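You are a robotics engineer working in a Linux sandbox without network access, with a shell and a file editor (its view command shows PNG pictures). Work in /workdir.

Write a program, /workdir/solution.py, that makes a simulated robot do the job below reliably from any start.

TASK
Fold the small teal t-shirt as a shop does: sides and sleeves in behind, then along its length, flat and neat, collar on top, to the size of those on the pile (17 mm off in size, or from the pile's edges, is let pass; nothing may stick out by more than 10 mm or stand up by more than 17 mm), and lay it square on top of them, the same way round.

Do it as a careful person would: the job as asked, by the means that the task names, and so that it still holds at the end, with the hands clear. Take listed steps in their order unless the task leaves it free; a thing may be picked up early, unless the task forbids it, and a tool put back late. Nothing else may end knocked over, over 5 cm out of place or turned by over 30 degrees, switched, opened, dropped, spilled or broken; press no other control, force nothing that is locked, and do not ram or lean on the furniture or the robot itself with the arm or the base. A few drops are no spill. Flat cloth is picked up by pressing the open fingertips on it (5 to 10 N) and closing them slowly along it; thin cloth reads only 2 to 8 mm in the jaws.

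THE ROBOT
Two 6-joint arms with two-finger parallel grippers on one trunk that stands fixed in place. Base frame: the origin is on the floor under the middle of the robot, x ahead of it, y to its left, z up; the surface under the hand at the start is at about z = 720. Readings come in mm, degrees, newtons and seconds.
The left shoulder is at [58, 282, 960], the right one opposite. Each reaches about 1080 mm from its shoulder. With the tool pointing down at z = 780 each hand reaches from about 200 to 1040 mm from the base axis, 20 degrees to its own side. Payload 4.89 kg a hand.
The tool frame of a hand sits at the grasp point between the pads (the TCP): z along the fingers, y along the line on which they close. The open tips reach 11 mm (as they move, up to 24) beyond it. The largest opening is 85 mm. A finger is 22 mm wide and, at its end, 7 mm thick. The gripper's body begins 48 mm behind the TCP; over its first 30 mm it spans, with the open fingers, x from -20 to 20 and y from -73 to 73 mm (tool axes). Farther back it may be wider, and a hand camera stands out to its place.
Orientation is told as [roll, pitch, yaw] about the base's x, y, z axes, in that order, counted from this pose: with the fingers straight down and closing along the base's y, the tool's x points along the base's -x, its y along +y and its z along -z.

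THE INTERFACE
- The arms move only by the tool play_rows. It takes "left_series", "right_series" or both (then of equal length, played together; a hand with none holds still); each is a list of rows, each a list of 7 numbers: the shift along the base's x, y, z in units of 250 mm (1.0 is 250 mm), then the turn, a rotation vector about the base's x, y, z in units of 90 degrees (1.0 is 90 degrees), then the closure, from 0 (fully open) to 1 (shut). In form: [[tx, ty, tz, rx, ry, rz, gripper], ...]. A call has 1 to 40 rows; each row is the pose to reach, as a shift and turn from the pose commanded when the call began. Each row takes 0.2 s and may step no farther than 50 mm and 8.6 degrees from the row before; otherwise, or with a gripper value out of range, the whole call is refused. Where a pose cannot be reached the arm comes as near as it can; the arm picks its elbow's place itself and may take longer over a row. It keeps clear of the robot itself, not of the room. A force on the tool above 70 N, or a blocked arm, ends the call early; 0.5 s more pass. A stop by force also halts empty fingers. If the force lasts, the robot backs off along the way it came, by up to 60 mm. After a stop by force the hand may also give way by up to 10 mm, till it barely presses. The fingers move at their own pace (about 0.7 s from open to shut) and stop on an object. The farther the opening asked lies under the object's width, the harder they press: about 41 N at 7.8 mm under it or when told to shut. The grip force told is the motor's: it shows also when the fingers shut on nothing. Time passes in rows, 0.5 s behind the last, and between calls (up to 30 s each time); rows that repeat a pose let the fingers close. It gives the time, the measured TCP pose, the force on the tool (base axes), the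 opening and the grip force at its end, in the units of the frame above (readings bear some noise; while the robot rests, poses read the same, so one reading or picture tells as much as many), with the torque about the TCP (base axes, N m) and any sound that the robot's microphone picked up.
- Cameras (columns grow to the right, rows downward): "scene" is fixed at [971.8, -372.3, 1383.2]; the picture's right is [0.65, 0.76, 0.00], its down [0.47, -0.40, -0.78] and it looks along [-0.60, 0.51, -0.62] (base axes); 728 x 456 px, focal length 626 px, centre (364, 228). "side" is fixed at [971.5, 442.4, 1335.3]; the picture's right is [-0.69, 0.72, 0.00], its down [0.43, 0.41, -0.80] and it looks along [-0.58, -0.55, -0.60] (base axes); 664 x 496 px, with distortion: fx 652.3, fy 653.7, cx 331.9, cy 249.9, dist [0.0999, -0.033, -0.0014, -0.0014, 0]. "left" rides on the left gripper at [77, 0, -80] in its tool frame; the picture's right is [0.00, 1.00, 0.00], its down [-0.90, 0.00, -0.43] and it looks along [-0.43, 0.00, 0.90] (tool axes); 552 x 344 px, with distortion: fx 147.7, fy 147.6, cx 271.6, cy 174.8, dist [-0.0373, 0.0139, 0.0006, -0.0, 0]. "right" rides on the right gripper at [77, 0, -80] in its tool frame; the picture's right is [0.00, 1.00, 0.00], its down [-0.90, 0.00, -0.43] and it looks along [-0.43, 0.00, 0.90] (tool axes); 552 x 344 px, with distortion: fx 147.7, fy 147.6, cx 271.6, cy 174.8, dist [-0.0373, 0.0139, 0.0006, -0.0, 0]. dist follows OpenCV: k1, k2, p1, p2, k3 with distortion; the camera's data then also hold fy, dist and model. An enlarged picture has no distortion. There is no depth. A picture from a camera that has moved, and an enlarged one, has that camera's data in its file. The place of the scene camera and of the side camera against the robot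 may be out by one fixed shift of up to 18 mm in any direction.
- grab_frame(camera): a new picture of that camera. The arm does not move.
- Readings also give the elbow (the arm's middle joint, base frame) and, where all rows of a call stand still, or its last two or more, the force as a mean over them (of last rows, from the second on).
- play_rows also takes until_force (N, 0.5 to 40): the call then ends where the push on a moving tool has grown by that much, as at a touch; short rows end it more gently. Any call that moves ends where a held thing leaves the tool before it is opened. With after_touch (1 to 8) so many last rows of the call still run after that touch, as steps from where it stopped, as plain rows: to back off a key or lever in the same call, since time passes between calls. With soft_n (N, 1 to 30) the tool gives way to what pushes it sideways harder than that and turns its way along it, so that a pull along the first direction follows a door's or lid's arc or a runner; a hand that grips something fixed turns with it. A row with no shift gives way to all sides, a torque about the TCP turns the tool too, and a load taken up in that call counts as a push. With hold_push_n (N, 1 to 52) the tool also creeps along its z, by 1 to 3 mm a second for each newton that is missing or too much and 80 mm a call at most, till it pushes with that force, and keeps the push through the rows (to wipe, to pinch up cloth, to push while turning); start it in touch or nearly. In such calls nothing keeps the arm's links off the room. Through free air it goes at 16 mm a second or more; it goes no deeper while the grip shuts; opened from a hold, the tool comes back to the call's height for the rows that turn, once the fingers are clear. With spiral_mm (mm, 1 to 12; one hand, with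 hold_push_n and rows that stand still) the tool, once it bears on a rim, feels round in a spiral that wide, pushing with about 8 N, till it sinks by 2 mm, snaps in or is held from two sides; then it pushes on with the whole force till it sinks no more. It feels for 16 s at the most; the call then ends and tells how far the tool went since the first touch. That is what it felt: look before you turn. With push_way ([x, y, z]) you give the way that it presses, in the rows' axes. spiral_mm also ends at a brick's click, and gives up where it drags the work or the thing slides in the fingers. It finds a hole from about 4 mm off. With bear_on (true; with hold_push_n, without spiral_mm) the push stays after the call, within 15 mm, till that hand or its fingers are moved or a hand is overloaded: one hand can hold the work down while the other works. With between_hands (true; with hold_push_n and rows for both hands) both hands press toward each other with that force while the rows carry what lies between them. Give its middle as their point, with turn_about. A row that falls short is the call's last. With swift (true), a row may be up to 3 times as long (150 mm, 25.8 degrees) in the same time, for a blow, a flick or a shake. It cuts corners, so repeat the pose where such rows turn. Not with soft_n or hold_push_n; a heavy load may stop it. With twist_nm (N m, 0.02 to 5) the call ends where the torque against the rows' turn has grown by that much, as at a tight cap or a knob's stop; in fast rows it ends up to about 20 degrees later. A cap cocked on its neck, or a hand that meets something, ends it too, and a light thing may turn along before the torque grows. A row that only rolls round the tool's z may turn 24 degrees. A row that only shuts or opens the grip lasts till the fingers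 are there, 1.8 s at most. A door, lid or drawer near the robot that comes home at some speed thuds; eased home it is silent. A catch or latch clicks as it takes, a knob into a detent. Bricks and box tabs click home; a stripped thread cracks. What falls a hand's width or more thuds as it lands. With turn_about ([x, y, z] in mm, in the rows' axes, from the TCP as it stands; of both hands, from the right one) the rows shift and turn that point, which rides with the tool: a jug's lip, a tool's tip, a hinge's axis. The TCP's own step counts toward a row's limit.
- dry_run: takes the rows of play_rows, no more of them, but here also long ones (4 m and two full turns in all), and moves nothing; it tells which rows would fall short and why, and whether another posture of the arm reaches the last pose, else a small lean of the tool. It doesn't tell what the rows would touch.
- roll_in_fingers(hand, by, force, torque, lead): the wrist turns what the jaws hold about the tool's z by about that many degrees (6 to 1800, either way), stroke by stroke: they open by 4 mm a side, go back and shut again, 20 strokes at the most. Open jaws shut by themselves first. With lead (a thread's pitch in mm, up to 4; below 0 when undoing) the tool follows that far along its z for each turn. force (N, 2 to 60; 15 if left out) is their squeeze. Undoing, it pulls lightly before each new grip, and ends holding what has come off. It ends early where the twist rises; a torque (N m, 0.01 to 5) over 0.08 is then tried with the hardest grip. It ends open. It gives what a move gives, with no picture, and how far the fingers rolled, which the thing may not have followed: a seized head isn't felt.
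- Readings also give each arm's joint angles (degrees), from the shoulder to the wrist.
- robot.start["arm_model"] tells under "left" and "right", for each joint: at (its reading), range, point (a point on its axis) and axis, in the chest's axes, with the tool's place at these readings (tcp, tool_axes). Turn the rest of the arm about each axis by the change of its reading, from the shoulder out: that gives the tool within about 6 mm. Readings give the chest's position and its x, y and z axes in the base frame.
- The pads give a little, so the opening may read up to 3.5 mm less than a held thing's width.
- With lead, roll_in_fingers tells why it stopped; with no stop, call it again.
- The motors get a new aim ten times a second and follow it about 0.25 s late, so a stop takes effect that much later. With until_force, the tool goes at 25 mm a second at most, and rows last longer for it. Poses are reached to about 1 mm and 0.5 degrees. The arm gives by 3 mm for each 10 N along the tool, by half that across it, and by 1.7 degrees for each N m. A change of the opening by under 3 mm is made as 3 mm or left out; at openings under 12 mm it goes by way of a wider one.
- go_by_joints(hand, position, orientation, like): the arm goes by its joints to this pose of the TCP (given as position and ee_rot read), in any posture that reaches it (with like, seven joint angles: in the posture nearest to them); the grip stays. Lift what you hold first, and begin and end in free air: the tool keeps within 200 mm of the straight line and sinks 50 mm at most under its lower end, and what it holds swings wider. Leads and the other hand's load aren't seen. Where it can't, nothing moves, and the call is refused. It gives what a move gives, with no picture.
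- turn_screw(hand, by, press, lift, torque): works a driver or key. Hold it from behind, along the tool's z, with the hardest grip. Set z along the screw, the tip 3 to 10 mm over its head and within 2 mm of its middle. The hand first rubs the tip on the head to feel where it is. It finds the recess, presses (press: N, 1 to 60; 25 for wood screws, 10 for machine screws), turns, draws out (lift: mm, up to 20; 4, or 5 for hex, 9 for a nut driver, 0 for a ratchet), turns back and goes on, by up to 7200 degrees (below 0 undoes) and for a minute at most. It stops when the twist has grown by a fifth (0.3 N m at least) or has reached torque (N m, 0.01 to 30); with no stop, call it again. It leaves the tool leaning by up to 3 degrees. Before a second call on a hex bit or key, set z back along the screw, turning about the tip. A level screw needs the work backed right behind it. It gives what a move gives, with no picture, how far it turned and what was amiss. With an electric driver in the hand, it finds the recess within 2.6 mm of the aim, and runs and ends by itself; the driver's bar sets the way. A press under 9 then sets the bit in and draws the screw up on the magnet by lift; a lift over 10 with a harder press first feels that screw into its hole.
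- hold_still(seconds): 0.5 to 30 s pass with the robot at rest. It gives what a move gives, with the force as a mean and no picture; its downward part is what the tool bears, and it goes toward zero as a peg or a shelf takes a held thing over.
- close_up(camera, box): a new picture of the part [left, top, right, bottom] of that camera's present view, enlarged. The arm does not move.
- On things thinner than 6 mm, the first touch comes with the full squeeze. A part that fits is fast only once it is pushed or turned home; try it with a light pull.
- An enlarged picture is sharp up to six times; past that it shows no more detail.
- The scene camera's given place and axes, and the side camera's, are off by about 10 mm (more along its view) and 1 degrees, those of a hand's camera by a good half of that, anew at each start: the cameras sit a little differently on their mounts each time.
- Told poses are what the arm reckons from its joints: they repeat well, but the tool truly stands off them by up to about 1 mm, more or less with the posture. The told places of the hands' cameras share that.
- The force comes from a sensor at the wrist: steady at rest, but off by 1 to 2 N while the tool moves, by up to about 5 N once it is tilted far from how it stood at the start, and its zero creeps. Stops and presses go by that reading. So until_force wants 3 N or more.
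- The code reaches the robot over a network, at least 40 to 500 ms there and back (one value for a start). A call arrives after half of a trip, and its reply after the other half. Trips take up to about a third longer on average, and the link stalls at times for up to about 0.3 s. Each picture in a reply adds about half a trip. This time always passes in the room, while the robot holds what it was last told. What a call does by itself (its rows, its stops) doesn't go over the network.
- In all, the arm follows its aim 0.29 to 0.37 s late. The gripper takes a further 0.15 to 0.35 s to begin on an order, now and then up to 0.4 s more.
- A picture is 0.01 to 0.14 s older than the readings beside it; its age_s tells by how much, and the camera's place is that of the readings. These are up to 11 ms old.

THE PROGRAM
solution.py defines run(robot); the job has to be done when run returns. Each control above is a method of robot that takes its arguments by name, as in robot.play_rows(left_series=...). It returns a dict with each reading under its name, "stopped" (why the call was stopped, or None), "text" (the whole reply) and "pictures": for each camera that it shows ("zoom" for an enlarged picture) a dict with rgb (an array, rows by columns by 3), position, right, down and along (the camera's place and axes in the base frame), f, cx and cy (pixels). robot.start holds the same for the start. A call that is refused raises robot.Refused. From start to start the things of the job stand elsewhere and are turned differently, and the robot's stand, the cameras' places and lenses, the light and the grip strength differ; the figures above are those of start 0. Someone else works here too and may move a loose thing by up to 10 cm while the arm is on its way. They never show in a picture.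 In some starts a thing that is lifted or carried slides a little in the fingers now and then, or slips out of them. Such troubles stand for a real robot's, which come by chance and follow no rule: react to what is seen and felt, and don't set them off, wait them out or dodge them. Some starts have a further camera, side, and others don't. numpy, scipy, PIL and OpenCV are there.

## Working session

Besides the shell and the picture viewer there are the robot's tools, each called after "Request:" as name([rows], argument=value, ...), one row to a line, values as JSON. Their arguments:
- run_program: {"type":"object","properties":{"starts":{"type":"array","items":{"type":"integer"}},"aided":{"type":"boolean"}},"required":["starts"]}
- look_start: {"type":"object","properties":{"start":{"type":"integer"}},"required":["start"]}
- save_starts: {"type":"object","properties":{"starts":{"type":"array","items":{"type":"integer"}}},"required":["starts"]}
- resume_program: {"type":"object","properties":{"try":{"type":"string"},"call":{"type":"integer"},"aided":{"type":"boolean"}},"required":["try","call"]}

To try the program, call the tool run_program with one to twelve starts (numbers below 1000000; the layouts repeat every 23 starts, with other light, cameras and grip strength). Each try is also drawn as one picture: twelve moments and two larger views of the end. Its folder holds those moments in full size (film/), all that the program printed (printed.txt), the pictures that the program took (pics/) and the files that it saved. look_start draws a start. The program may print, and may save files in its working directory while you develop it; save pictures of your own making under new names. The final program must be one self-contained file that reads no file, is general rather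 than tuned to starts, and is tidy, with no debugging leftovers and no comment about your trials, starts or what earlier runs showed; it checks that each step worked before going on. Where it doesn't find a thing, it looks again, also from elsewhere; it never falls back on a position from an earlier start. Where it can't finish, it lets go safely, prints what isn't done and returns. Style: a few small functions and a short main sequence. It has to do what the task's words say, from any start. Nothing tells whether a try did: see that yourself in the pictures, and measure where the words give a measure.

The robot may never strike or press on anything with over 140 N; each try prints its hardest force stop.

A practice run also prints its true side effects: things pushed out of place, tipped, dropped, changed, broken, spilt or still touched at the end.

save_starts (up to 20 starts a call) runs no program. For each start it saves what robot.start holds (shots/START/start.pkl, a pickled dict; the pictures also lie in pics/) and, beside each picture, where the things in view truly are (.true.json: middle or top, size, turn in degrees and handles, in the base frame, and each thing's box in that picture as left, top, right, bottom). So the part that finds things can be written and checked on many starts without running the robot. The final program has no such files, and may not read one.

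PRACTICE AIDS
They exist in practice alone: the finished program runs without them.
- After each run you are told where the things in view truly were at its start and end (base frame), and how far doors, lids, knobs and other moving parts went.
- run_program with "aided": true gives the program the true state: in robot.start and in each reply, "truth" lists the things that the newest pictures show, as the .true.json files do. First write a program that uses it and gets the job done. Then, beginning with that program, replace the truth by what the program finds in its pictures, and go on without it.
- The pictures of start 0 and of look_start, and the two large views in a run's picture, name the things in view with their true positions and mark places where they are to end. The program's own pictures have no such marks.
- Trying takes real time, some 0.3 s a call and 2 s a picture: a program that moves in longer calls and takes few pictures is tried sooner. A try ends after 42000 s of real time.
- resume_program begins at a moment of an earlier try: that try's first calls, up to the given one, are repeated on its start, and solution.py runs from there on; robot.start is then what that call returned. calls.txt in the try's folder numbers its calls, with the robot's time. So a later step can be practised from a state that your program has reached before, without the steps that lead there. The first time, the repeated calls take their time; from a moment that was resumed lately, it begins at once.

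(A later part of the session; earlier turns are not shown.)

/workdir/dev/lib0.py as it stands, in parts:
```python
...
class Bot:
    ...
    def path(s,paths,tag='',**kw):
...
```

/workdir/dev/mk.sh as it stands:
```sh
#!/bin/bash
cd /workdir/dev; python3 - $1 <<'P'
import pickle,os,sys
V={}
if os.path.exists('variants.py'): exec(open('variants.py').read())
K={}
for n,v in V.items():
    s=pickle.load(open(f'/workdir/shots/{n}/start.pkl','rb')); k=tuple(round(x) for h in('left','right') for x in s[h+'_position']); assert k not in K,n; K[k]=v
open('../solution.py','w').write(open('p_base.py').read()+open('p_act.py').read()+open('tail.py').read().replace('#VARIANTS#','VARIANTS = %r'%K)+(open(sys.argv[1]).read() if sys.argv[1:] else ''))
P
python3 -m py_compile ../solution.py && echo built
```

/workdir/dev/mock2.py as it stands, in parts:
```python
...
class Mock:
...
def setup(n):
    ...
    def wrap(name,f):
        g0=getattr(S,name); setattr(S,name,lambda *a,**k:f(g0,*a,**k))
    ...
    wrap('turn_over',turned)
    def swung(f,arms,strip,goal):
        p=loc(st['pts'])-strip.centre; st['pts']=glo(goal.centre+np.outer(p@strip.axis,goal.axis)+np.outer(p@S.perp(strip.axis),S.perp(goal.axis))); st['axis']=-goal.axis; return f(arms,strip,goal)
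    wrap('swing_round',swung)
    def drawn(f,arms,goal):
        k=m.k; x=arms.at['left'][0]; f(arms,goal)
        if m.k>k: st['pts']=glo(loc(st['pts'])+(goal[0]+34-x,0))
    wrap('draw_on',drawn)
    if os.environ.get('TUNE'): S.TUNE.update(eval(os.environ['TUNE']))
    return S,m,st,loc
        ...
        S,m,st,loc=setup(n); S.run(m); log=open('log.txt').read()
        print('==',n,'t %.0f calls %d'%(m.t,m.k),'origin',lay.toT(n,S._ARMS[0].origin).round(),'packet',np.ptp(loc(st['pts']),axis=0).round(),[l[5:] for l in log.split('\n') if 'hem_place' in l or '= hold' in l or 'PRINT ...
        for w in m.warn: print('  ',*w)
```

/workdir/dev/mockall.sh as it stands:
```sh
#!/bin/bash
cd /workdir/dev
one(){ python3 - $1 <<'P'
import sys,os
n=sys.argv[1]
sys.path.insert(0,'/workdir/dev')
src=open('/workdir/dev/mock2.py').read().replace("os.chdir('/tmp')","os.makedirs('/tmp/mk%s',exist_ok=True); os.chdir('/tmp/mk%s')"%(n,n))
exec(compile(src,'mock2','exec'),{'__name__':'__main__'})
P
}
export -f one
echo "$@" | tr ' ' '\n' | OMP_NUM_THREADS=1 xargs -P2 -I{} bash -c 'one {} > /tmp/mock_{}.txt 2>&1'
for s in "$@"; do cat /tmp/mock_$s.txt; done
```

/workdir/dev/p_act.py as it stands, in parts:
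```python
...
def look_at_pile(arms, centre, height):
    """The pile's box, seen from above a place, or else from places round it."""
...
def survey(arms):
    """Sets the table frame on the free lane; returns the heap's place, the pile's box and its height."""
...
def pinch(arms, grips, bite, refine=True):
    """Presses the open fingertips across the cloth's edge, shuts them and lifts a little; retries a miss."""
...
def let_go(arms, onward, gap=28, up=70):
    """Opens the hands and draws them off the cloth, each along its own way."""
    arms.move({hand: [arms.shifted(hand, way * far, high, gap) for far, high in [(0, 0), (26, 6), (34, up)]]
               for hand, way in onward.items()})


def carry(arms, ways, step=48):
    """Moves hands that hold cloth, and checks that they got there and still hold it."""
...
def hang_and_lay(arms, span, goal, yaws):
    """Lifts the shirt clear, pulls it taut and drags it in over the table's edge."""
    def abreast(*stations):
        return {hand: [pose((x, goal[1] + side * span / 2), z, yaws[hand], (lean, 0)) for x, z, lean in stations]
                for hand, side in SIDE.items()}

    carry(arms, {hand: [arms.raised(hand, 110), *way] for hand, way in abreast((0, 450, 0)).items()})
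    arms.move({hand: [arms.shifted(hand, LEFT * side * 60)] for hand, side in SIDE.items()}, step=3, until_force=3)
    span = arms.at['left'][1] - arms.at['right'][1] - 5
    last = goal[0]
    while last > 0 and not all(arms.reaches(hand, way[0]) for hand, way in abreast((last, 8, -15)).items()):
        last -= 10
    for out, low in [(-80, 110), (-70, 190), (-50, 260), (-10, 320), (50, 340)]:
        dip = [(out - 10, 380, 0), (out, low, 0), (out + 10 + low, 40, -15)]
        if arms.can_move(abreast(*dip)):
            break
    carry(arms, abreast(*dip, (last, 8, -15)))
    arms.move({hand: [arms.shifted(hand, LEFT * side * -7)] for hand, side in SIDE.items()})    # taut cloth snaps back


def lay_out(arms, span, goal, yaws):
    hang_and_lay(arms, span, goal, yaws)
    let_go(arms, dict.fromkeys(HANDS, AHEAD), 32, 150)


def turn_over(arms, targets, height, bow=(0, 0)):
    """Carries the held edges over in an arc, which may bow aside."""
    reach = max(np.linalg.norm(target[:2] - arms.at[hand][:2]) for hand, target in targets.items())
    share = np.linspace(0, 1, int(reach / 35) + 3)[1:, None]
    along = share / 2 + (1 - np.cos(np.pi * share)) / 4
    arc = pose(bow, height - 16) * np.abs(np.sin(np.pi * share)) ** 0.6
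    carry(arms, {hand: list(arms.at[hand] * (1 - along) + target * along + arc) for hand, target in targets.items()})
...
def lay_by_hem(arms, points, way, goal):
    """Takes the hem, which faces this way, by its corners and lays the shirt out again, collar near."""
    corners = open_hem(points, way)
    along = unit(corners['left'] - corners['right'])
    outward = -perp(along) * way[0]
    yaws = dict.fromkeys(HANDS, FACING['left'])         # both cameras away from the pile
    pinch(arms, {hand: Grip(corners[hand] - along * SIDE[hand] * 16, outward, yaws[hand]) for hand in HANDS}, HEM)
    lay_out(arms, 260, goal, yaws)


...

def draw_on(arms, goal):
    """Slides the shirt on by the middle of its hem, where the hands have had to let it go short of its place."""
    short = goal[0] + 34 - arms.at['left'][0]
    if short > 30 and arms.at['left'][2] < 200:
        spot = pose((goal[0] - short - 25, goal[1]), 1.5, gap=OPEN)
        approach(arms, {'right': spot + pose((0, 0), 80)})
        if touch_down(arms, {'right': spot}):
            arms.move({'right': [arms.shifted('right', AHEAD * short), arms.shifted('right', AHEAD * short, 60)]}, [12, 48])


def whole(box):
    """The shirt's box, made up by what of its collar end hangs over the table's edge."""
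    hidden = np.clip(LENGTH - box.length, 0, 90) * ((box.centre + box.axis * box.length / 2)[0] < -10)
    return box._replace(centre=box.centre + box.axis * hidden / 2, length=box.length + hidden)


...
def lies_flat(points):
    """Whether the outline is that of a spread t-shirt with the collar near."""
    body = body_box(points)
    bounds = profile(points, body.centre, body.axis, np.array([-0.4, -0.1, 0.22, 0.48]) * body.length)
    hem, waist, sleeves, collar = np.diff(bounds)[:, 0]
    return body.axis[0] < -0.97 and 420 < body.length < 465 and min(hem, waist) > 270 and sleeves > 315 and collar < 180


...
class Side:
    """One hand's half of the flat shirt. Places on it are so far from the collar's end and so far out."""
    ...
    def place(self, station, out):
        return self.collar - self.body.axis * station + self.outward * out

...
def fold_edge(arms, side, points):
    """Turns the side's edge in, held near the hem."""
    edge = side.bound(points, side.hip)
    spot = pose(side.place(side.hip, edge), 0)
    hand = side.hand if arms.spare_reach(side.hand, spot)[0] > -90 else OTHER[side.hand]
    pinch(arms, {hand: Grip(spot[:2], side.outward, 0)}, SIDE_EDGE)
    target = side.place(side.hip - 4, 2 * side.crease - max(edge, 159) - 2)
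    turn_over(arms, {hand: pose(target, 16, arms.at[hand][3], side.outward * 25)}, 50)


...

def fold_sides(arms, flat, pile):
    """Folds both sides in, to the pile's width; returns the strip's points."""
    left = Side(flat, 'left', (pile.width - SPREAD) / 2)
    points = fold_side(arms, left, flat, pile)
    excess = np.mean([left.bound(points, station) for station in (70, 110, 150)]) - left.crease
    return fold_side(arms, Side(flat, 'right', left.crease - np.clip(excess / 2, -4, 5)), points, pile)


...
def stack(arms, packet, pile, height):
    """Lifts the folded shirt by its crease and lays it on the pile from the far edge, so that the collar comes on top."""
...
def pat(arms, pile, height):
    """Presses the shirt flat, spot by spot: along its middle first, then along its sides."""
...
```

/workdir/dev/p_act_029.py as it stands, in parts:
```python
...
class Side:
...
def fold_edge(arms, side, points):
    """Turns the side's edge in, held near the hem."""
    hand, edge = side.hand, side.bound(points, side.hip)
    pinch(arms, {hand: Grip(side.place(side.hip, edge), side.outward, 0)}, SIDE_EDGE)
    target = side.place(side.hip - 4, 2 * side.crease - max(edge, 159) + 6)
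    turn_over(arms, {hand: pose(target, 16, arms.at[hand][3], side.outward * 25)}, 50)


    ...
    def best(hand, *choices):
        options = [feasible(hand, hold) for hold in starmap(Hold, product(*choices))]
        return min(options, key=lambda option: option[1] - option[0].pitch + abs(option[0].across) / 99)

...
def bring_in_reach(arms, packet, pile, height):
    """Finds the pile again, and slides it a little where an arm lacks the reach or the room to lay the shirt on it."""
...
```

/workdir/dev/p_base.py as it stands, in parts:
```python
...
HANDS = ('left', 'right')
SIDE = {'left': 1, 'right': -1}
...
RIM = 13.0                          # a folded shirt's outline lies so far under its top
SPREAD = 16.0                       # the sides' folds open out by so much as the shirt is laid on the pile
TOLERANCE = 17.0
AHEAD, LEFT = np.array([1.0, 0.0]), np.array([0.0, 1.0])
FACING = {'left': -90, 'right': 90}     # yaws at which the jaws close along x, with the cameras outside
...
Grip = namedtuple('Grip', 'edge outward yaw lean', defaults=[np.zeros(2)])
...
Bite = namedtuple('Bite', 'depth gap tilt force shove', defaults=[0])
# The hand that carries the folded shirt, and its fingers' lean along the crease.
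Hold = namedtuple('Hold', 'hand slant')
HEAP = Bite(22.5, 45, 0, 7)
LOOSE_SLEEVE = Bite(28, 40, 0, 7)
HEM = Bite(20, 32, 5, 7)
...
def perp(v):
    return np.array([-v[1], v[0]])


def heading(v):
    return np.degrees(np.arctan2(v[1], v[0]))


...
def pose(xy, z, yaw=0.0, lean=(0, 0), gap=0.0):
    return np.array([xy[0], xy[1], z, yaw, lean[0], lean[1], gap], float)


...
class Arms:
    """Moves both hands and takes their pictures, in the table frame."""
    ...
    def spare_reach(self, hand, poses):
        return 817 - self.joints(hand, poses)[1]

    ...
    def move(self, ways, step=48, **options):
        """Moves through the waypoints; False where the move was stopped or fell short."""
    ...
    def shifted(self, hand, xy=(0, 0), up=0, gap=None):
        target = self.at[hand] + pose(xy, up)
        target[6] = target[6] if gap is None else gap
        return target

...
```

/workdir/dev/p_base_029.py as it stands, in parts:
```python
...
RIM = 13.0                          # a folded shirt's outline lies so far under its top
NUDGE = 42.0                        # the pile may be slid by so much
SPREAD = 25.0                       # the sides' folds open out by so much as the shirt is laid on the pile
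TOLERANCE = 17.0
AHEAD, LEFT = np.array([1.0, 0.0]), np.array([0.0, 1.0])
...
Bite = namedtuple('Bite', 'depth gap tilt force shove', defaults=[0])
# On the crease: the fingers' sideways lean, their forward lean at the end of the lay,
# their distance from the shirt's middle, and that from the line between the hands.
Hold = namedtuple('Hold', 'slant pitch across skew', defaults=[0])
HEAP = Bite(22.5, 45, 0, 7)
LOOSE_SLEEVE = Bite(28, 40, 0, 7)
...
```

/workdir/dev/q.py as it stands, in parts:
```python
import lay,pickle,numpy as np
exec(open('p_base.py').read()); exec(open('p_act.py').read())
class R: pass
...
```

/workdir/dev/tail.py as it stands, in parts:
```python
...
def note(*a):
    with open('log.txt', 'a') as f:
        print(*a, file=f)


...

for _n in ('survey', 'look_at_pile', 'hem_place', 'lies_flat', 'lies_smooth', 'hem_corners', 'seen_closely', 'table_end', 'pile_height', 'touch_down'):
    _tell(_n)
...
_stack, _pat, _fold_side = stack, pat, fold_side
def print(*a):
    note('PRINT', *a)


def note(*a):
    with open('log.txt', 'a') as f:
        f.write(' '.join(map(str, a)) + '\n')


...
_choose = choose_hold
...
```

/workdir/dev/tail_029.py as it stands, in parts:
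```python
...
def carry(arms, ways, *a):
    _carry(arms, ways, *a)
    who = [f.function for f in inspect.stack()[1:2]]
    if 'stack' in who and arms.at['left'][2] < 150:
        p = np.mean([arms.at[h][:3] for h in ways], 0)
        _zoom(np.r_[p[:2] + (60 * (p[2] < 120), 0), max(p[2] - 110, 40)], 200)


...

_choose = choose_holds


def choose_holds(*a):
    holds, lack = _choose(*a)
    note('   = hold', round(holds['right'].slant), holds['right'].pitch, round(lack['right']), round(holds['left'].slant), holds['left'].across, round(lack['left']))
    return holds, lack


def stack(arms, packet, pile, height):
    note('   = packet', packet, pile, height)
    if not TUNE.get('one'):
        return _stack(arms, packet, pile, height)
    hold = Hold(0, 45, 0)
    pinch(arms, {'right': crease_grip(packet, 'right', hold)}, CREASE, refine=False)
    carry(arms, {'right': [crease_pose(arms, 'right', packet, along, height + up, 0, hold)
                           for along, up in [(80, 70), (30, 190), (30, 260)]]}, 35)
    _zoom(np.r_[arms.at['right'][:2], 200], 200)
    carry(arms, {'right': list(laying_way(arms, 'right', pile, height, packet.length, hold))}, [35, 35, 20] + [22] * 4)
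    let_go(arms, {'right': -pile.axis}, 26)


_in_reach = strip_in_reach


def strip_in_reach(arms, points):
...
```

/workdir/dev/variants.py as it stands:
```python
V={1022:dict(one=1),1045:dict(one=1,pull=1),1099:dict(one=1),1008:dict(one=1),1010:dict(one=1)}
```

```bash
cd /workdir/dev; sed -n 505,645p p_act_029.py
```

```text
            heap = look(arms, (220, 0)).mean(0)


# ---------------------------------------------------------------- stacking

def crease_pose(arms, hand, box, along, z, pitch, hold):
    """A pose on the crease. Reach and room are gained by pitching about it, as any other turn would skew the layers."""
    skew = hold.skew * toward(np.interp(z, [90, 125], [0, 90]))
    place = box.centre + box.axis * (along - skew[0]) + perp(box.axis) * hold.across
    pitch = min(pitch, hold.pitch)
    pitches = np.arange(pitch - 15, np.interp(z, [0, 220], [46, 77]), 1.5)
    turns = (Rotation.from_euler('ZYX', [(heading(box.axis), -option, hold.slant) for option in pitches], degrees=True)
             * Rotation.from_euler('z', FACING[hand], degrees=True))
    options = np.array([pose(place, z + skew[1], *attitude(turn)) for turn in turns])
    return options[np.argmin(arms.shortfall(hand, options) + np.abs(pitches - pitch) / 9)]


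def laying_way(arms, hand, pile, height, length, hold, lack=0):
    """The poses that hang the shirt's ends over the pile's far edge and draw its crease to the near one."""
    far, near = pile.length / 2 + 25 - 1.3 * lack, 24 - length / 2
    return np.array([crease_pose(arms, hand, pile, along, height + up, pitch, hold) for along, up, pitch in [
        (far - 60, 260, 20), (far, 255, 20), (far, 185 + min(50, 2 * lack), 20),
        (near + 140, 165, 25), (near + 75, 90, 35), (near + 28, 26, 45), (near, 20, 45)]])


def crease_grip(packet, hand, hold):
    return Grip(packet.centre + packet.axis * packet.length / 2 + perp(packet.axis) * hold.across, packet.axis,
                heading(packet.axis) + FACING[hand], perp(packet.axis) * hold.slant)


def choose_holds(arms, packet, pile, height):
    """How the hands hold the crease, slanted as little as lets them lay it; also how much reach or room each lacks."""
    def feasible(hand, hold):
        slant = over_edge(arms, hand, crease_grip(packet, hand, hold), CREASE)[4:6] @ perp(packet.axis)
        hold = hold._replace(slant=slant)
        return hold, arms.shortfall(hand, laying_way(arms, hand, pile, height, pile.length, hold)).max()

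    def best(hand, *choices):
        options = [feasible(hand, hold) for hold in starmap(Hold, product(*choices))]
        return min(options, key=lambda option: option[1] - option[0].pitch + abs(option[0].across) / 99)

    right, cramped = best('right', range(5, -29, -3), (45, 3), (-66,))
    left, lack = best('left', np.arange(np.clip(right.slant - 10, -30, -5), -31, -3), (right.pitch,), (66, 78))
    return {'left': left, 'right': right}, {'left': lack, 'right': cramped}


def slide_pile(arms, pile, height, shift):
    """Slides the whole pile a little, with the fingertips pressed on its middle."""
    spot = pose(pile.centre - shift / 2, height, heading(pile.axis), gap=OPEN)
    approach(arms, {'right': spot + pose((0, 0), 60)})
    arms.move({'right': [spot + pose((0, 0), 25)]})
    arms.move({'right': [spot + pose((0, 0), -25)]}, step=3, until_force=3)
    arms.move({'right': [arms.at['right']] * 4 + [arms.shifted('right', shift)]}, step=8, hold_push_n=8)
    arms.resync('right')
    arms.move({'right': [arms.shifted('right', up=60)]})
    return look_at_pile(arms, pile.centre + shift, height)


def bring_in_reach(arms, packet, pile, height):
    """Finds the pile again, and slides it a little where an arm lacks the reach or the room to lay the shirt on it."""
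    pile = look_at_pile(arms, pile.centre, height)
    lack = choose_holds(arms, packet, pile, height)[1]
    wanted = unit(arms.base['left'][:2] - pile.centre) * lack['left'] + LEFT * lack['right']
    goal = pile.centre + unit(wanted) * min(np.linalg.norm(wanted) + 8, NUDGE)
    for _ in range(2):
        if np.linalg.norm(wanted) > 12 and np.linalg.norm(goal - pile.centre) > 8:
            pile = slide_pile(arms, pile, height, goal - pile.centre)
    return pile


def lift_packet(arms, packet, height, holds):
    """Pinches the crease and lifts the folded shirt till it hangs clear of the pile; returns the holds as taken."""
    pinch(arms, {hand: crease_grip(packet, hand, hold) for hand, hold in holds.items()}, CREASE, refine=False)
    middle, sideways = np.mean([arms.at[hand][:2] for hand in HANDS], 0), perp(packet.axis)
    holds = {hand: Hold(at[4:6] @ sideways, holds[hand].pitch, (at[:2] - packet.centre) @ sideways,
                        (at[:2] - middle) @ packet.axis) for hand, at in arms.at.items()}
    carry(arms, {hand: [crease_pose(arms, hand, packet, along, height + up, 0, hold)
                        for along, up in [(80, 70), (30, 190), (30, 260)]] for hand, hold in holds.items()}, 35)
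    return holds


def stack(arms, packet, pile, height):
    """Lays the folded shirt on the pile from the far edge, so that the collar comes on top."""
    holds, lack = choose_holds(arms, packet, pile, height)
    holds = lift_packet(arms, packet, height, holds)
    sway = 1.5 + min(5, lack['right'] / 8) - 0.18 * holds['right'].slant    # slanted fingers push the cloth aside
    aim = pile._replace(centre=pile.centre + perp(pile.axis) * sway)
    carry(arms, {hand: list(laying_way(arms, hand, aim, height, packet.length, hold, lack['left']))
                 for hand, hold in holds.items()}, [35, 35, 20] + [22] * 4)
    let_go(arms, dict.fromkeys(HANDS, -pile.axis), 26, 8)
    arms.move({'left': [arms.shifted('left', LEFT * 50, 70)], 'right': [arms.shifted('right', up=70)]})


def pat(arms, pile, height):
    """Presses the shirt flat, spot by spot: along its middle first, then along its sides."""
    yaw = heading(pile.axis) + FACING['right']
    for across, z in [(-25, 7), (25, 7), (-75, 5), (75, 5)]:
        spots = [pose(pile.centre + pile.axis * along + perp(pile.axis) * across, height, yaw, gap=45)
                 for along in (-74, -46, 32, 60)]
        approach(arms, {'right': spots[0] + pose((0, 0), 55)})
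        arms.move({'right': [spot + pose((0, 0), up) for spot in spots for up in (48, z, z, 48)]}, [48, 22, 48, 48] * 4)


def check_result(arms, pile, height):
    points = look(arms, pile.centre + (0, 30), 'right', z=height + 12, height=380) - pile.centre
    for way, size in [(pile.axis, pile.length), (perp(pile.axis), pile.width)]:
        ends = np.percentile(points @ way, (0.1, 99.9))
        if max(abs(ends[1] - ends[0] - size), *np.abs(np.abs(ends) - size / 2)) > TOLERANCE:
            raise Failed("the shirt lies on the pile, but is off the pile's size or edges")
    if not shows_print(arms, arms.last_view):
        raise Failed('the shirt lies on the pile, but not with its front on top')


def withdraw(arms):
    """Sets down what the hands still hold and takes them clear."""
    holding = [hand for hand in HANDS if arms.at[hand][6] == 0]
    if holding:
        to_lane = (200, 0) - np.mean([arms.at[hand][:2] for hand in holding], 0)
        if min(arms.at[hand][2] for hand in holding) > 120:
            arms.move({hand: [arms.shifted(hand, to_lane), arms.shifted(hand, to_lane, 90 - arms.at[hand][2])]
                       for hand in holding})
        arms.move({hand: [arms.shifted(hand, gap=40)] * 2 for hand in holding})
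    arms.move({hand: [arms.raised(hand, 150), parked(hand)] for hand in HANDS})


def run(robot):
    arms = Arms(robot)
    try:
        heap, pile, height = survey(arms)
        packet = fold(arms, heap, pile)
        pile = bring_in_reach(arms, packet, pile, height)
        stack(arms, packet, pile, height)
        pat(arms, pile, height)
        check_result(arms, pile, height)
    except (Failed, robot.Refused) as problem:
        print('Not done:', problem)
    withdraw(arms)
```

```bash
cd /workdir/dev; grep -h -E "= hold|= packet|= strip|hem_place" ../runs/032_start{999,1022,1045,1076,1099}/log.txt ../runs/030_start{1007,1030,1053}/log.txt | cut -c1-260; cat > /tmp/cr.py <<'P'
import sys; sys.path.insert(0,'/workdir/dev')
import numpy as np, mock2
for n in range(23):
    S,m,st,loc=mock2.setup(n)
    arms=S.Arms(m)
    heap,pile,h=S.survey(arms)
    print(n,pile.centre.round(),round(S.heading(pile.axis)),[round(arms.spare_reach(hd,S.pose(pile.centre,0))[0]) for hd in S.HANDS])
P
python3 /tmp/cr.py
```

```text
   = hem_place (430, 0)
   = strip Box(centre=array([198.199,  42.909]), axis=array([-0.689, -0.725]), length=np.float64(445.5013395098674), width=np.float64(184.5539319630673))
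   = packet Box(centre=array([122.35856146, -36.83789669]), axis=array([0.68913703, 0.72463105]), length=np.float64(221.39776215172387), width=np.float64(184.5539319630673)) Box(centre=array([ 292.97378041, -401.47299455]), axis=array([0.98801154, 0.15438007])
   = hold right 0 [20, 20, 20, 25, 35, 22, 16] 0
   = hem_place (430, 0)
   = strip Box(centre=array([111.132,  -8.292]), axis=array([-1.   ,  0.016]), length=np.float64(439.0), width=np.float64(174.04206717797248))
   = hem_place (430, 0)
   = strip Box(centre=array([224.,  -6.]), axis=array([-1., -0.]), length=np.float64(447.0), width=np.float64(176.0))
   = packet Box(centre=array([116.5,  -6. ]), axis=array([1., 0.]), length=np.float64(229.0), width=np.float64(176.0)) Box(centre=array([ 293.85836836, -401.5891022 ]), axis=array([0.98686406, 0.16155283]), length=np.float64(227.40738376330256), width=np.float
   = hold right 0 [20, 20, 20, 25, 35, 21, 16] 0
   = hem_place (430, 0)
   = strip Box(centre=array([201.785,  43.901]), axis=array([-0.72 , -0.694]), length=np.float64(439.65155190431517), width=np.float64(173.2175604664114))
   = packet Box(centre=array([120.76812325, -34.258662  ]), axis=array([0.71968586, 0.69429984]), length=np.float64(215.37196801369214), width=np.float64(173.2175604664114)) Box(centre=array([ 281.64295786, -357.148807  ]), axis=array([0.99961442, 0.02776705])
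   = hold right 0 [20, 20, 20, 25, 17, 2, -3] 0
   = hem_place (430, 0)
   = strip Box(centre=array([211.398,  -5.616]), axis=array([-0.999,  0.048]), length=np.float64(446.128964432183), width=np.float64(168.28966651347633))
   = packet Box(centre=array([102.67772525,  -0.35562007]), axis=array([ 0.99883148, -0.04832884]), length=np.float64(224.43322081028577), width=np.float64(168.28966651347633)) Box(centre=array([ 282.27327458, -354.10487423]), axis=array([0.99926117, 0.0384331
   = hold right 0 [20, 20, 20, 25, 18, 2, -3] 0
   = hem_place (410, 0)
   = strip Box(centre=array([204.5,  44.5]), axis=array([-0.707, -0.707]), length=np.float64(439.9919907732864), width=np.float64(174.53405460951763))
   = hold 5 3 0 -26 78 59
   = packet Box(centre=array([126.73743687, -33.26256313]), axis=array([0.70710678, 0.70710678]), length=np.float64(216.04624791833737), width=np.float64(174.53405460951763)) Box(centre=array([ 245.5727005 , -331.18090967]), axis=array([0.99944491, 0.03331483]
   = hold 5 3 0 -26 78 18
   = hem_place (410, 0)
   = strip Box(centre=array([203.,  45.]), axis=array([-0.707, -0.707]), length=np.float64(441.4062043356595), width=np.float64(161.80613254815975))
   = hold 5 3 0 -26 78 59
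   = packet Box(centre=array([120.35355339, -37.64644661]), axis=array([0.70710678, 0.70710678]), length=np.float64(217.13203435596432), width=np.float64(161.80613254815975)) Box(centre=array([ 247.76212732, -327.66885217]), axis=array([0.99952697, 0.03075437]
   = hold 5 3 0 -26 78 19
   = hem_place (410, 0)
   = strip Box(centre=array([200.024,  44.718]), axis=array([-0.723, -0.691]), length=np.float64(440.29936683451115), width=np.float64(173.2372557764335))
   = hold 5 3 0 -26 78 60
   = packet Box(centre=array([120.28020691, -31.43770578]), axis=array([0.72318916, 0.69065001]), length=np.float64(215.76499252744847), width=np.float64(173.2372557764335)) Box(centre=array([ 246.04912573, -330.4071607 ]), axis=array([0.99979182, 0.02040391])
   = hold 5 3 0 -26 78 19
0 [ 324. -398.] -7 [-67, 223]
1 [ 175. -388.] -3 [50, 426]
2 [ 214. -388.] 2 [76, 370]
3 [ 209. -392.] -4 [4, 340]
4 [ 227. -376.] -6 [-107, 228]
5 [ 339. -378.] -17 [-12, 184]
6 [ 326. -338.] -4 [56, 164]
7 [ 312. -357.] 9 [-87, 121]
8 [ 306. -396.] 6 [65, 257]
9 [ 294. -405.] 11 [-15, 110]
10 [ 298. -401.] 9 [-234, 493]
11 [ 333. -437.] -5 [-178, 323]
12 [ 272. -409.] 14 [-100, 232]
13 [ 227. -412.] 31 [-63, 157]
14 [ 193. -403.] 10 [91, 389]
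15 [ 277. -363.] 33 [111, 197]
16 [ 260. -387.] 20 [41, 264]
17 [ 259. -368.] -27 [-65, 352]
18 [ 286. -354.] 1 [-153, 615]
19 [ 327. -414.] -3 [-162, 232]
20 [ 237. -356.] -12 [4, 179]
21 [ 270. -377.] 0 [1, 328]
22 [ 203. -408.] 13 [-73, 305]
```

```bash
cd /workdir/dev; python3 - <<'P'
a=open('p_act.py').read(); old=open('p_act_029.py').read()
i=a.index('# ---------------------------------------------------------------- stacking'); j=a.index('def pat(')
i0=old.index('# ---------------------------------------------------------------- stacking'); j0=old.index('def pat(')
a=a[:i]+old[i0:j0]+a[j:]
def rep(x,y):
    global a
    assert a.count(x)==1,(a.count(x),x)
    a=a.replace(x,y)
rep('''        pile = look_at_pile(arms, pile.centre, height)
        stack(''','''        pile = bring_in_reach(arms, packet, pile, height)
        stack(''')
rep('max(edge, 159) - 2)','max(edge, 159) + 6)')
rep('''    far, near = pile.length / 2 + 25 - 1.3 * lack, 24 - length / 2
''','''    far = pile.length / 2 + 25 - 1.3 * lack
    near = 39 - hold.pitch / 3 - length / 2         # from steeper fingers the crease flops back farther
''')
rep('''    right, cramped = best('right', range(5, -29, -3), (45, 3), (-66,))
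    left, lack''','''    if 'left' not in carriers(arms, pile):
        right, cramped = best('right', range(0, -29, -3), (45, 24, 3), (0,))
        return {'right': right}, {'left': 0, 'right': cramped}
    right, cramped = best('right', range(5, -29, -3), (45, 3), (-66,))
    left, lack''')
rep('''    middle, sideways = np.mean([arms.at[hand][:2] for hand in HANDS], 0), perp(packet.axis)
    holds = {hand: Hold(at[4:6] @ sideways, holds[hand].pitch, (at[:2] - packet.centre) @ sideways,
                        (at[:2] - middle) @ packet.axis) for hand, at in arms.at.items()}
''','''    taken = {hand: arms.at[hand] for hand in holds}
    middle, sideways = np.mean(list(taken.values()), 0)[:2], perp(packet.axis)
    holds = {hand: Hold(at[4:6] @ sideways, holds[hand].pitch, (at[:2] - packet.centre) @ sideways,
                        (at[:2] - middle) @ packet.axis) for hand, at in taken.items()}
''')
rep('''    let_go(arms, dict.fromkeys(HANDS, -pile.axis), 26, 8)
    arms.move({'left': [arms.shifted('left', LEFT * 50, 70)], 'right': [arms.shifted('right', up=70)]})
''','''    let_go(arms, dict.fromkeys(holds, -pile.axis), 26, 8)
    arms.move({hand: [arms.shifted(hand, LEFT * 50 * (hand == 'left'), 70)] for hand in holds})
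''')
rep('''def fold_sides(arms, flat, pile):
    """Folds both sides in, to the pile's width; returns the strip's points."""
    left = Side(flat, 'left', (pile.width - SPREAD) / 2)
''','''def carriers(arms, pile):
    """The hands that can reach over the pile."""
    return [hand for hand in HANDS if arms.spare_reach(hand, pose(pile.centre, 0))[0] > -205]


def fold_sides(arms, flat, pile):
    """Folds both sides in, to the pile's width; returns the strip's points."""
    left = Side(flat, 'left', (pile.width - SPREAD * len(carriers(arms, pile))) / 2)
''')
i=a.index('def draw_on'); j=a.index('def whole')
a=a[:i]+'''def draw_on(arms, hem, goal):
    """Pulls the shirt on by the middle of its hem, where one arm was too short to lay it in its place."""
    if goal[0] - hem > 30:
        hand = max(HANDS, key=lambda hand: arms.spare_reach(hand, pose(goal, 8))[0])
        pinch(arms, {hand: Grip(np.array([hem + 10, goal[1]]), AHEAD, FACING[hand])}, HEM)
        carry(arms, {hand: [pose(goal, 8, FACING[hand], (-15, 0))]}, 20)
        let_go(arms, {hand: AHEAD}, 32, 100)


'''+a[j:]
open('p_act.py','w').write(a)
b=open('p_base_029.py').read()
c=open('p_base.py').read()
c=c.replace('''SPREAD = 16.0                       # the sides' folds open out by so much as the shirt is laid on the pile
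''','''NUDGE = 42.0                        # the pile may be slid by so much
SPREAD = 12.5                       # for each hand that lays it on the pile, the folded shirt widens by so much
''').replace('''# The hand that carries the folded shirt, and its fingers' lean along the crease.
Hold = namedtuple('Hold', 'hand slant')
''','''# On the crease: the fingers' sideways lean, their forward lean at the end of the lay,
# their distance from the shirt's middle, and that from the line between the hands.
Hold = namedtuple('Hold', 'slant pitch across skew', defaults=[0])
''')
open('p_base.py','w').write(c)
P
grep -n "draw_on\|lay_out\|hang_and_lay" p_act.py; grep -n "draw_on\|spread" ../runs/032_start1045/log.txt | cut -c1-200 | head -60
```

```text
181:def hang_and_lay(arms, span, goal, yaws):
201:def lay_out(arms, span, goal, yaws):
202:    hang_and_lay(arms, span, goal, yaws)
239:    hang_and_lay(arms, take_heap(arms, points), (400, lane), FACING)
250:    lay_out(arms, 370, (350, lane), FACING)
284:    lay_out(arms, 260, goal, yaws)
307:    lay_out(arms, 260, goal, dict.fromkeys(HANDS, FACING[second]))
310:def draw_on(arms, hem, goal):
362:        draw_on(arms, goal)
32:19 [43s t=34.8] fold>spread>look>view_from>approach l[250 385 300 0 32 8] F[-2.0 -0.4 -0.6] w85.1 r[271 -47 330 0 0 0] F[-1.0 -0.7 -0.4] w85.1  
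34:20 close_up right fold>spread>look>view_from
35:21 [48s t=40.4] spread>open_up>take_heap>pinch>approach l[236 59 109 -53 12 -15] F[-1.2 -0.8 1.3] w44.1 r[362 -111 109 128 -5 6] F[-0.8 -0.6 0.5] w45.2  
42:25 [332s t=50.2] fold>spread>open_up>take_heap>pinch l[236 59 12 -53 12 -15] F[-0.3 -0.7 0.9] w4.9 r[363 -111 15 127 -5 6] F[-0.4 -0.7 -1.4] w4.9  
44:26 [464s t=53.8] spread>open_up>hang_and_lay l[0 106 450 -90 0 0] F[-0.3 -0.9 -0.3] w4.6 r[1 -106 450 90 0 0] F[0.0 -0.5 -0.4] w4.6  
46:27 [697s t=57.1] fold>spread>open_up>hang_and_lay l[1 140 450 -90 0 0] F[-1.4 -1.4 0.0] w4.6 r[0 -140 450 90 0 0] F[0.6 0.9 -0.4] w4.6 stopped in row 14 (right hand): the force on the tool change 
50:29 [869s t=63.0] spread>open_up>hang_and_lay l[319 137 9 -90 36 0] F[-3.5 -0.8 3.1] w4.6 r[320 -138 9 90 -15 0] F[0.1 1.1 0.4] w4.6  
52:30 [901s t=64.0] fold>spread>open_up>hang_and_lay l[320 131 8 -90 36 0] F[-1.7 0.9 2.7] w4.6 r[320 -131 9 90 -15 0] F[-0.5 -0.7 0.1] w4.6  
54:31 [986s t=67.0] fold>spread>open_up>let_go l[354 131 78 -90 51 0] F[-2.4 0.2 0.1] w44.5  
56:32 [1086s t=71.2] spread>open_up>look>view_from>approach l[120 131 386 0 8 0] F[-0.9 -0.4 -0.7] w84.7  
57:33 close_up left fold>spread>open_up>look>view_from
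59:34 [1152s t=74.0] fold>spread>open_up>pinch>approach l[164 162 109 0 0 0] F[-0.5 -0.1 0.2] w39.5  
60:35 close_up left spread>open_up>pinch>seen_closely
62:36 [1197s t=75.8] spread>open_up>pinch>touch_down l[164 161 2 0 0 0] F[-1.2 0.6 6.1] w39.9  
65:37 [1248s t=77.8] fold>spread>open_up>pinch l[163 161 16 0 0 0] F[-0.1 -0.1 -0.1] w3.4  
69:39 [1420s t=85.3] fold>spread>open_up>lay_out>hang_and_lay l[-1 217 451 -90 0 0] F[-2.5 -1.8 -0.4] w3.4 r[0 -217 450 90 0 0] F[1.3 0.9 -1.0] w4.6 stopped in row 14 (left hand): the force on the too
75:42 [1587s t=91.9] fold>spread>open_up>lay_out>hang_and_lay l[310 208 8 -90 33 4] F[-0.8 0.2 2.4] w3.4 r[310 -208 8 90 -15 0] F[-0.8 0.0 0.4] w4.6  
77:43 [1639s t=95.2] fold>spread>open_up>lay_out>let_go l[344 208 158 -90 45 5] F[-1.9 -0.1 -0.8] w32.3 r[344 -208 158 90 -15 0] F[-0.7 0.1 -0.3] w32.3  
79:44 [1644s t=101.8] fold>spread>look>view_from>approach l[250 386 300 0 32 8] F[-1.7 -0.3 -0.3] w85.1 r[190 0 385 0 0 0] F[-0.6 -1.0 -0.8] w85.1  
80:45 close_up right fold>spread>look>view_from
82:46 [1649s t=107.0] fold>spread>turn_by_hem>pinch>approach l[250 386 300 0 32 8] F[-1.6 -0.3 -0.4] w85.1 r[41 130 110 93 5 0] F[-0.2 -0.1 0.3] w32.3  
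83:47 close_up right spread>turn_by_hem>pinch>seen_closely
85:48 [1662s t=108.9] spread>turn_by_hem>pinch>touch_down r[43 130 1 93 5 0] F[-0.5 -0.9 3.5] w32.3  
88:49 [1696s t=110.9] fold>spread>turn_by_hem>pinch r[43 130 16 93 5 0] F[0.1 -0.7 -0.4] w1.9  
90:50 [1771s t=114.6] fold>spread>turn_by_hem r[280 -134 120 8 0 15] F[-0.1 -0.7 0.3] w1.9  
92:51 [1848s t=118.8] fold>spread>turn_by_hem>view_from>approach l[52 -166 150 90 0 -15] F[0.0 -0.2 1.4] w32.3  
93:52 close_up left fold>spread>turn_by_hem>view_from
94:53 [1880s t=120.5] fold>spread>turn_by_hem>pinch>approach l[52 -155 110 93 5 -15] F[-0.7 -0.6 1.6] w32.3  
95:54 close_up left spread>turn_by_hem>pinch>seen_closely
97:55 [1917s t=122.3] spread>turn_by_hem>pinch>touch_down l[51 -155 2 93 5 -15] F[-1.3 0.3 7.5] w32.3  
100:56 [1964s t=124.5] fold>spread>turn_by_hem>pinch l[50 -155 16 93 5 -15] F[-0.9 -0.7 1.3] w1.9  
102:57 [2093s t=130.9] fold>spread>turn_by_hem l[165 -29 450 -90 25 -5] F[-1.3 -0.2 0.6] w1.5 r[165 -260 450 -90 0 0] F[0.0 -0.2 -1.0] w1.5  
106:59 [2156s t=135.3] fold>spread>turn_by_hem>lay_out>hang_and_lay l[1 149 449 -90 0 0] F[-1.6 -1.5 -0.7] w1.5 r[1 -148 450 -90 0 0] F[1.1 1.0 0.0] w1.5 stopped in row 9 (right hand): the force on th
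112:62 [2264s t=141.8] fold>spread>turn_by_hem>lay_out>hang_and_lay l[320 139 8 -90 35 1] F[-1.8 0.5 1.0] w1.5 r[320 -139 9 -90 -15 0] F[-0.6 -0.4 -0.6] w1.5  
114:63 [2313s t=145.0] fold>spread>turn_by_hem>lay_out>let_go l[354 139 158 -90 49 1] F[-2.4 -0.1 -0.7] w31.5 r[354 -139 159 -90 -15 0] F[-0.3 -0.1 -0.6] w31.5  
116:64 [2322s t=153.9] fold>spread>draw_on>pinch>approach l[249 385 301 0 32 8] F[-1.7 -0.7 -1.0] w85.1 r[326 0 110 90 -5 0] F[-0.6 -1.0 0.1] w31.5  
117:65 close_up right spread>draw_on>pinch>seen_closely
119:66 [2332s t=155.8] spread>draw_on>pinch>touch_down r[334 0 1 90 -5 0] F[-1.0 -0.2 4.0] w31.5  
121:67 [2374s t=157.7] fold>spread>draw_on>pinch r[334 0 17 90 -5 0] F[-0.4 -0.3 0.0] w1.9  
123:68 [2429s t=159.7] fold>spread>draw_on r[430 0 8 90 -15 0] F[-1.0 0.3 0.2] w1.9  
125:69 [2447s t=161.6] fold>spread>draw_on>let_go r[464 0 108 90 -15 0] F[-1.2 -0.1 -0.2] w31.9  
127:70 [2451s t=166.6] fold>spread>look>view_from>approach l[250 385 301 0 32 8] F[-1.5 0.5 -0.4] w85.1 r[230 1 385 0 0 0] F[-0.2 -0.5 -0.8] w85.1  
128:71 close_up right fold>spread>look>view_from
```

```bash
cd /workdir/dev; python3 - <<'P'
a=open('p_act.py').read()
def rep(x,y):
    global a
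    assert a.count(x)==1,(a.count(x),x)
    a=a.replace(x,y)
rep('''    """Lifts the shirt clear, pulls it taut and drags it in over the table's edge."""''',
    '''    """Lifts the shirt clear, pulls it taut and drags it in over the table's edge; returns how far in it got."""''')
rep('''# taut cloth snaps back


def lay_out(arms, span, goal, yaws):
    hang_and_lay(arms, span, goal, yaws)
    let_go(arms, dict.fromkeys(HANDS, AHEAD), 32, 150)
''','''# taut cloth snaps back
    return last


def lay_hem(arms, goal, yaw):
    """Lays out the shirt that hangs by its hem. Where one arm is too short for that, the other pulls it on."""
    laid = hang_and_lay(arms, 260, goal, dict.fromkeys(HANDS, yaw))
    let_go(arms, dict.fromkeys(HANDS, AHEAD), 32, 150)
    if laid < goal[0] - 30:
        hand = max(HANDS, key=lambda hand: arms.spare_reach(hand, pose(goal, 8))[0])
        pinch(arms, {hand: Grip(np.array([laid + 10, goal[1]]), AHEAD, FACING[hand])}, HEM)
        carry(arms, {hand: [pose(goal, 8, FACING[hand], (-15, 0))]}, 20)
        let_go(arms, {hand: AHEAD}, 32, 100)
''')
rep('''    lay_out(arms, 370, (350, lane), FACING)
''','''    hang_and_lay(arms, 370, (350, lane), FACING)
    let_go(arms, dict.fromkeys(HANDS, AHEAD), 32, 150)
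''')
rep('''    yaws = dict.fromkeys(HANDS, FACING['left'])         # both cameras away from the pile
    pinch(arms, {hand: Grip(corners[hand] - along * SIDE[hand] * 16, outward, yaws[hand]) for hand in HANDS}, HEM)
    lay_out(arms, 260, goal, yaws)
''','''    yaw = FACING['left']        # both cameras away from the pile
    pinch(arms, {hand: Grip(corners[hand] - along * SIDE[hand] * 16, outward, yaw) for hand in HANDS}, HEM)
    lay_hem(arms, goal, yaw)
''')
rep('''    lay_out(arms, 260, goal, dict.fromkeys(HANDS, FACING[second]))
''','''    lay_hem(arms, goal, FACING[second])
''')
i=a.index('def draw_on'); j=a.index('def whole')
a=a[:i]+a[j:]
rep('''        draw_on(arms, goal)
''','')
rep('''    """Whether the outline is that of a spread t-shirt with the collar near."""''','''    """Whether the outline is that of a t-shirt spread on the table with the collar near."""''')
rep('''    return body.axis[0] < -0.97 and 420 < body.length < 465 and min(hem, waist) > 270 and sleeves > 315 and collar < 180
''','''    return (body.centre[0] > 145 and body.axis[0] < -0.97 and 420 < body.length < 465
            and min(hem, waist) > 270 and sleeves > 315 and collar < 180)
''')
open('p_act.py','w').write(a)

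t=open('tail_029.py').read()
i=t.index('_choose = choose_holds'); j=t.index('def pat(')
t=t[:i]+'''_choose = choose_holds


def choose_holds(*a):
    holds, lack = _choose(*a)
    note('   = hold', *[f'{h[0]} {round(x.slant)} {x.pitch} {x.across} lack {round(lack[h])};' for h, x in holds.items()])
    return holds, lack


def stack(arms, packet, pile, height):
    note('   = packet', packet, pile, height)
    return _stack(arms, packet, pile, height)


_in_reach = strip_in_reach


def strip_in_reach(arms, points):
    points, strip = _in_reach(arms, points)
    with np.printoptions(precision=3, suppress=True):
        note('   = strip', strip)
    return points, strip


'''+t[j:]
t=t.replace("if 'stack' in who and arms.at['left'][2] < 150:","if 'stack' in who and arms.at['right'][2] < 150:")
t=t.replace("'pile_height', 'touch_down')","'pile_height', 'touch_down', 'hang_and_lay')")
open('tail.py','w').write(t)

m=open('mock2.py').read()
i=m.index('    def drawn('); j=m.index("    if os.environ.get('TUNE')")
m=m[:i]+'''    def drawn(f,arms,goal,yaw):
        f(arms,goal,yaw); p=loc(st['pts']); st['pts']=glo(p+(goal[0]+10-p[:,0].max(),0))
    wrap('lay_hem',drawn)
    def slid(f,arms,p,height,shift):
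        pl['centre']=np.r_[glo((p.centre+shift)[None])[0],pl['centre'][2]]; m.pl=pl; return f(arms,p,height,shift)
    wrap('slide_pile',slid)
'''+m[j:]
m=m.replace("if 'hem_place' in l or","if 'hem_place' in l or 'hang_and_lay ' in l and '   =' in l or")
open('mock2.py','w').write(m)
open('variants.py','w').write('V={}\n')
P
./mk.sh; time ./mockall.sh 10 18 11 19 0 9 13 4
```

```text
built
== 10 t 296 calls 150 origin [430. 116.] packet [272. 272.] ['hem_place (430, 0)', 'hang_and_lay 310', 'hang_and_lay 310', 'hang_and_lay 310', 'hold r 0 24 0 lack 0;', 'hold r 0 24 0 lack 0;'] 
== 18 t 287 calls 161 origin [430. 134.] packet [269. 269.] ['hem_place (430, 0)', 'hang_and_lay 400', 'hang_and_lay 350', 'hang_and_lay 410', 'hold l -26 3 78 lack 65; r 5 3 -66 lack 0;', 'hold l -26 3 78 lack 23; r 5 3 -66 lack 0;'] 
   24 hang_and_lay {'chest right': (16, 10)}
   25 hang_and_lay {'chest right': (15, 2)}
   31 hang_and_lay {'chest right': (18, 0)}
   40 hang_and_lay {'chest right': (18, 16)}
   41 hang_and_lay {'chest right': (14, 1)}
   64 hang_and_lay {'chest right': (15, 6)}
   65 hang_and_lay {'chest right': (14, 4)}
   71 hang_and_lay {'chest right': (14, 0)}
   93 fold_sides>fold_side>fold_side>let_go {'arms30': (17, 4)}
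   106 fold_sleeve>pinch>touch_down {'pile right 6': (13, 3)}
== 11 t 250 calls 152 origin [430. 134.] packet [229. 170.] ['hem_place (480, 0)', 'hang_and_lay 400', 'hang_and_lay 350', 'hang_and_lay 480', 'hold l -29 45 78 lack 49; r 5 45 -66 lack 0;', 'hold l -29 45 78 lack 7; r 5 45 -66 lack 0;'] 
   121 fold>fold_length>let_go {'chest right': (15, 2)}
   122 fold_length>look>view_from>approach {'chest right': (18, 0)}
== 19 t 255 calls 142 origin [430. 100.] packet [229. 170.] ['hem_place (480, 0)', 'hang_and_lay 400', 'hang_and_lay 350', 'hang_and_lay 480', 'hold l -29 45 78 lack 42; r -4 45 -66 lack 0;', 'hold l -29 45 78 lack 0; r 5 45 -66 lack 0;'] 
== 0 t 242 calls 134 origin [430. 108.] packet [229. 170.] ['hem_place (450, -10)', 'hang_and_lay 400', 'hang_and_lay 350', 'hang_and_lay 450', 'hold l -14 45 66 lack 0; r -1 45 -66 lack 0;', 'hold l -14 45 66 lack 0; r -1 45 -66 lack 0;'] 
== 9 t 271 calls 143 origin [430. 125.] packet [231. 170.] ['hem_place (390, -90)', 'hang_and_lay 400', 'hang_and_lay 350', 'hang_and_lay 390', 'hold l -24 45 66 lack 0; r -10 45 -66 lack 23;', 'hold l -20 45 66 lack 0; r -10 45 -66 lack 6;'] 
   27 hang_and_lay {'pile right 7': (12, 22)}
   132 pat>pat {'wall right 1': (13, 22)}
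   133 pat>pat>approach {'wall right 1': (15, 0)}
   136 pat>pat {'wall right 1': (11, 36)}
   137 pat>pat {'wall right 1': (11, 4)}
   138 pat>pat>approach {'wall right 1': (10, 1)}
== 13 t 261 calls 142 origin [430. 134.] packet [232. 170.] ['hem_place (390, -90)', 'hang_and_lay 400', 'hang_and_lay 350', 'hang_and_lay 390', 'hold l -26 45 66 lack 0; r -16 45 -66 lack 21;', 'hold l -26 45 66 lack 0; r -16 45 -66 lack 9;'] 
   39 hang_and_lay {'pile right 6': (2, 17)}
   59 hang_and_lay {'pile right 6': (13, 17)}
   126 stack>stack {'arms53': (13, 32)}
   129 stack>stack>let_go {'arms53': (10, 2)}
== 4 t 243 calls 134 origin [430. 134.] packet [232. 170.] ['hem_place (430, 0)', 'hang_and_lay 400', 'hang_and_lay 350', 'hang_and_lay 430', 'hold l -29 45 78 lack 0; r 5 45 -66 lack 0;', 'hold l -29 45 78 lack 0; r 5 45 -66 lack 0;'] 
real	0m20.021s
user	0m37.395s
sys	0m0.596s
```

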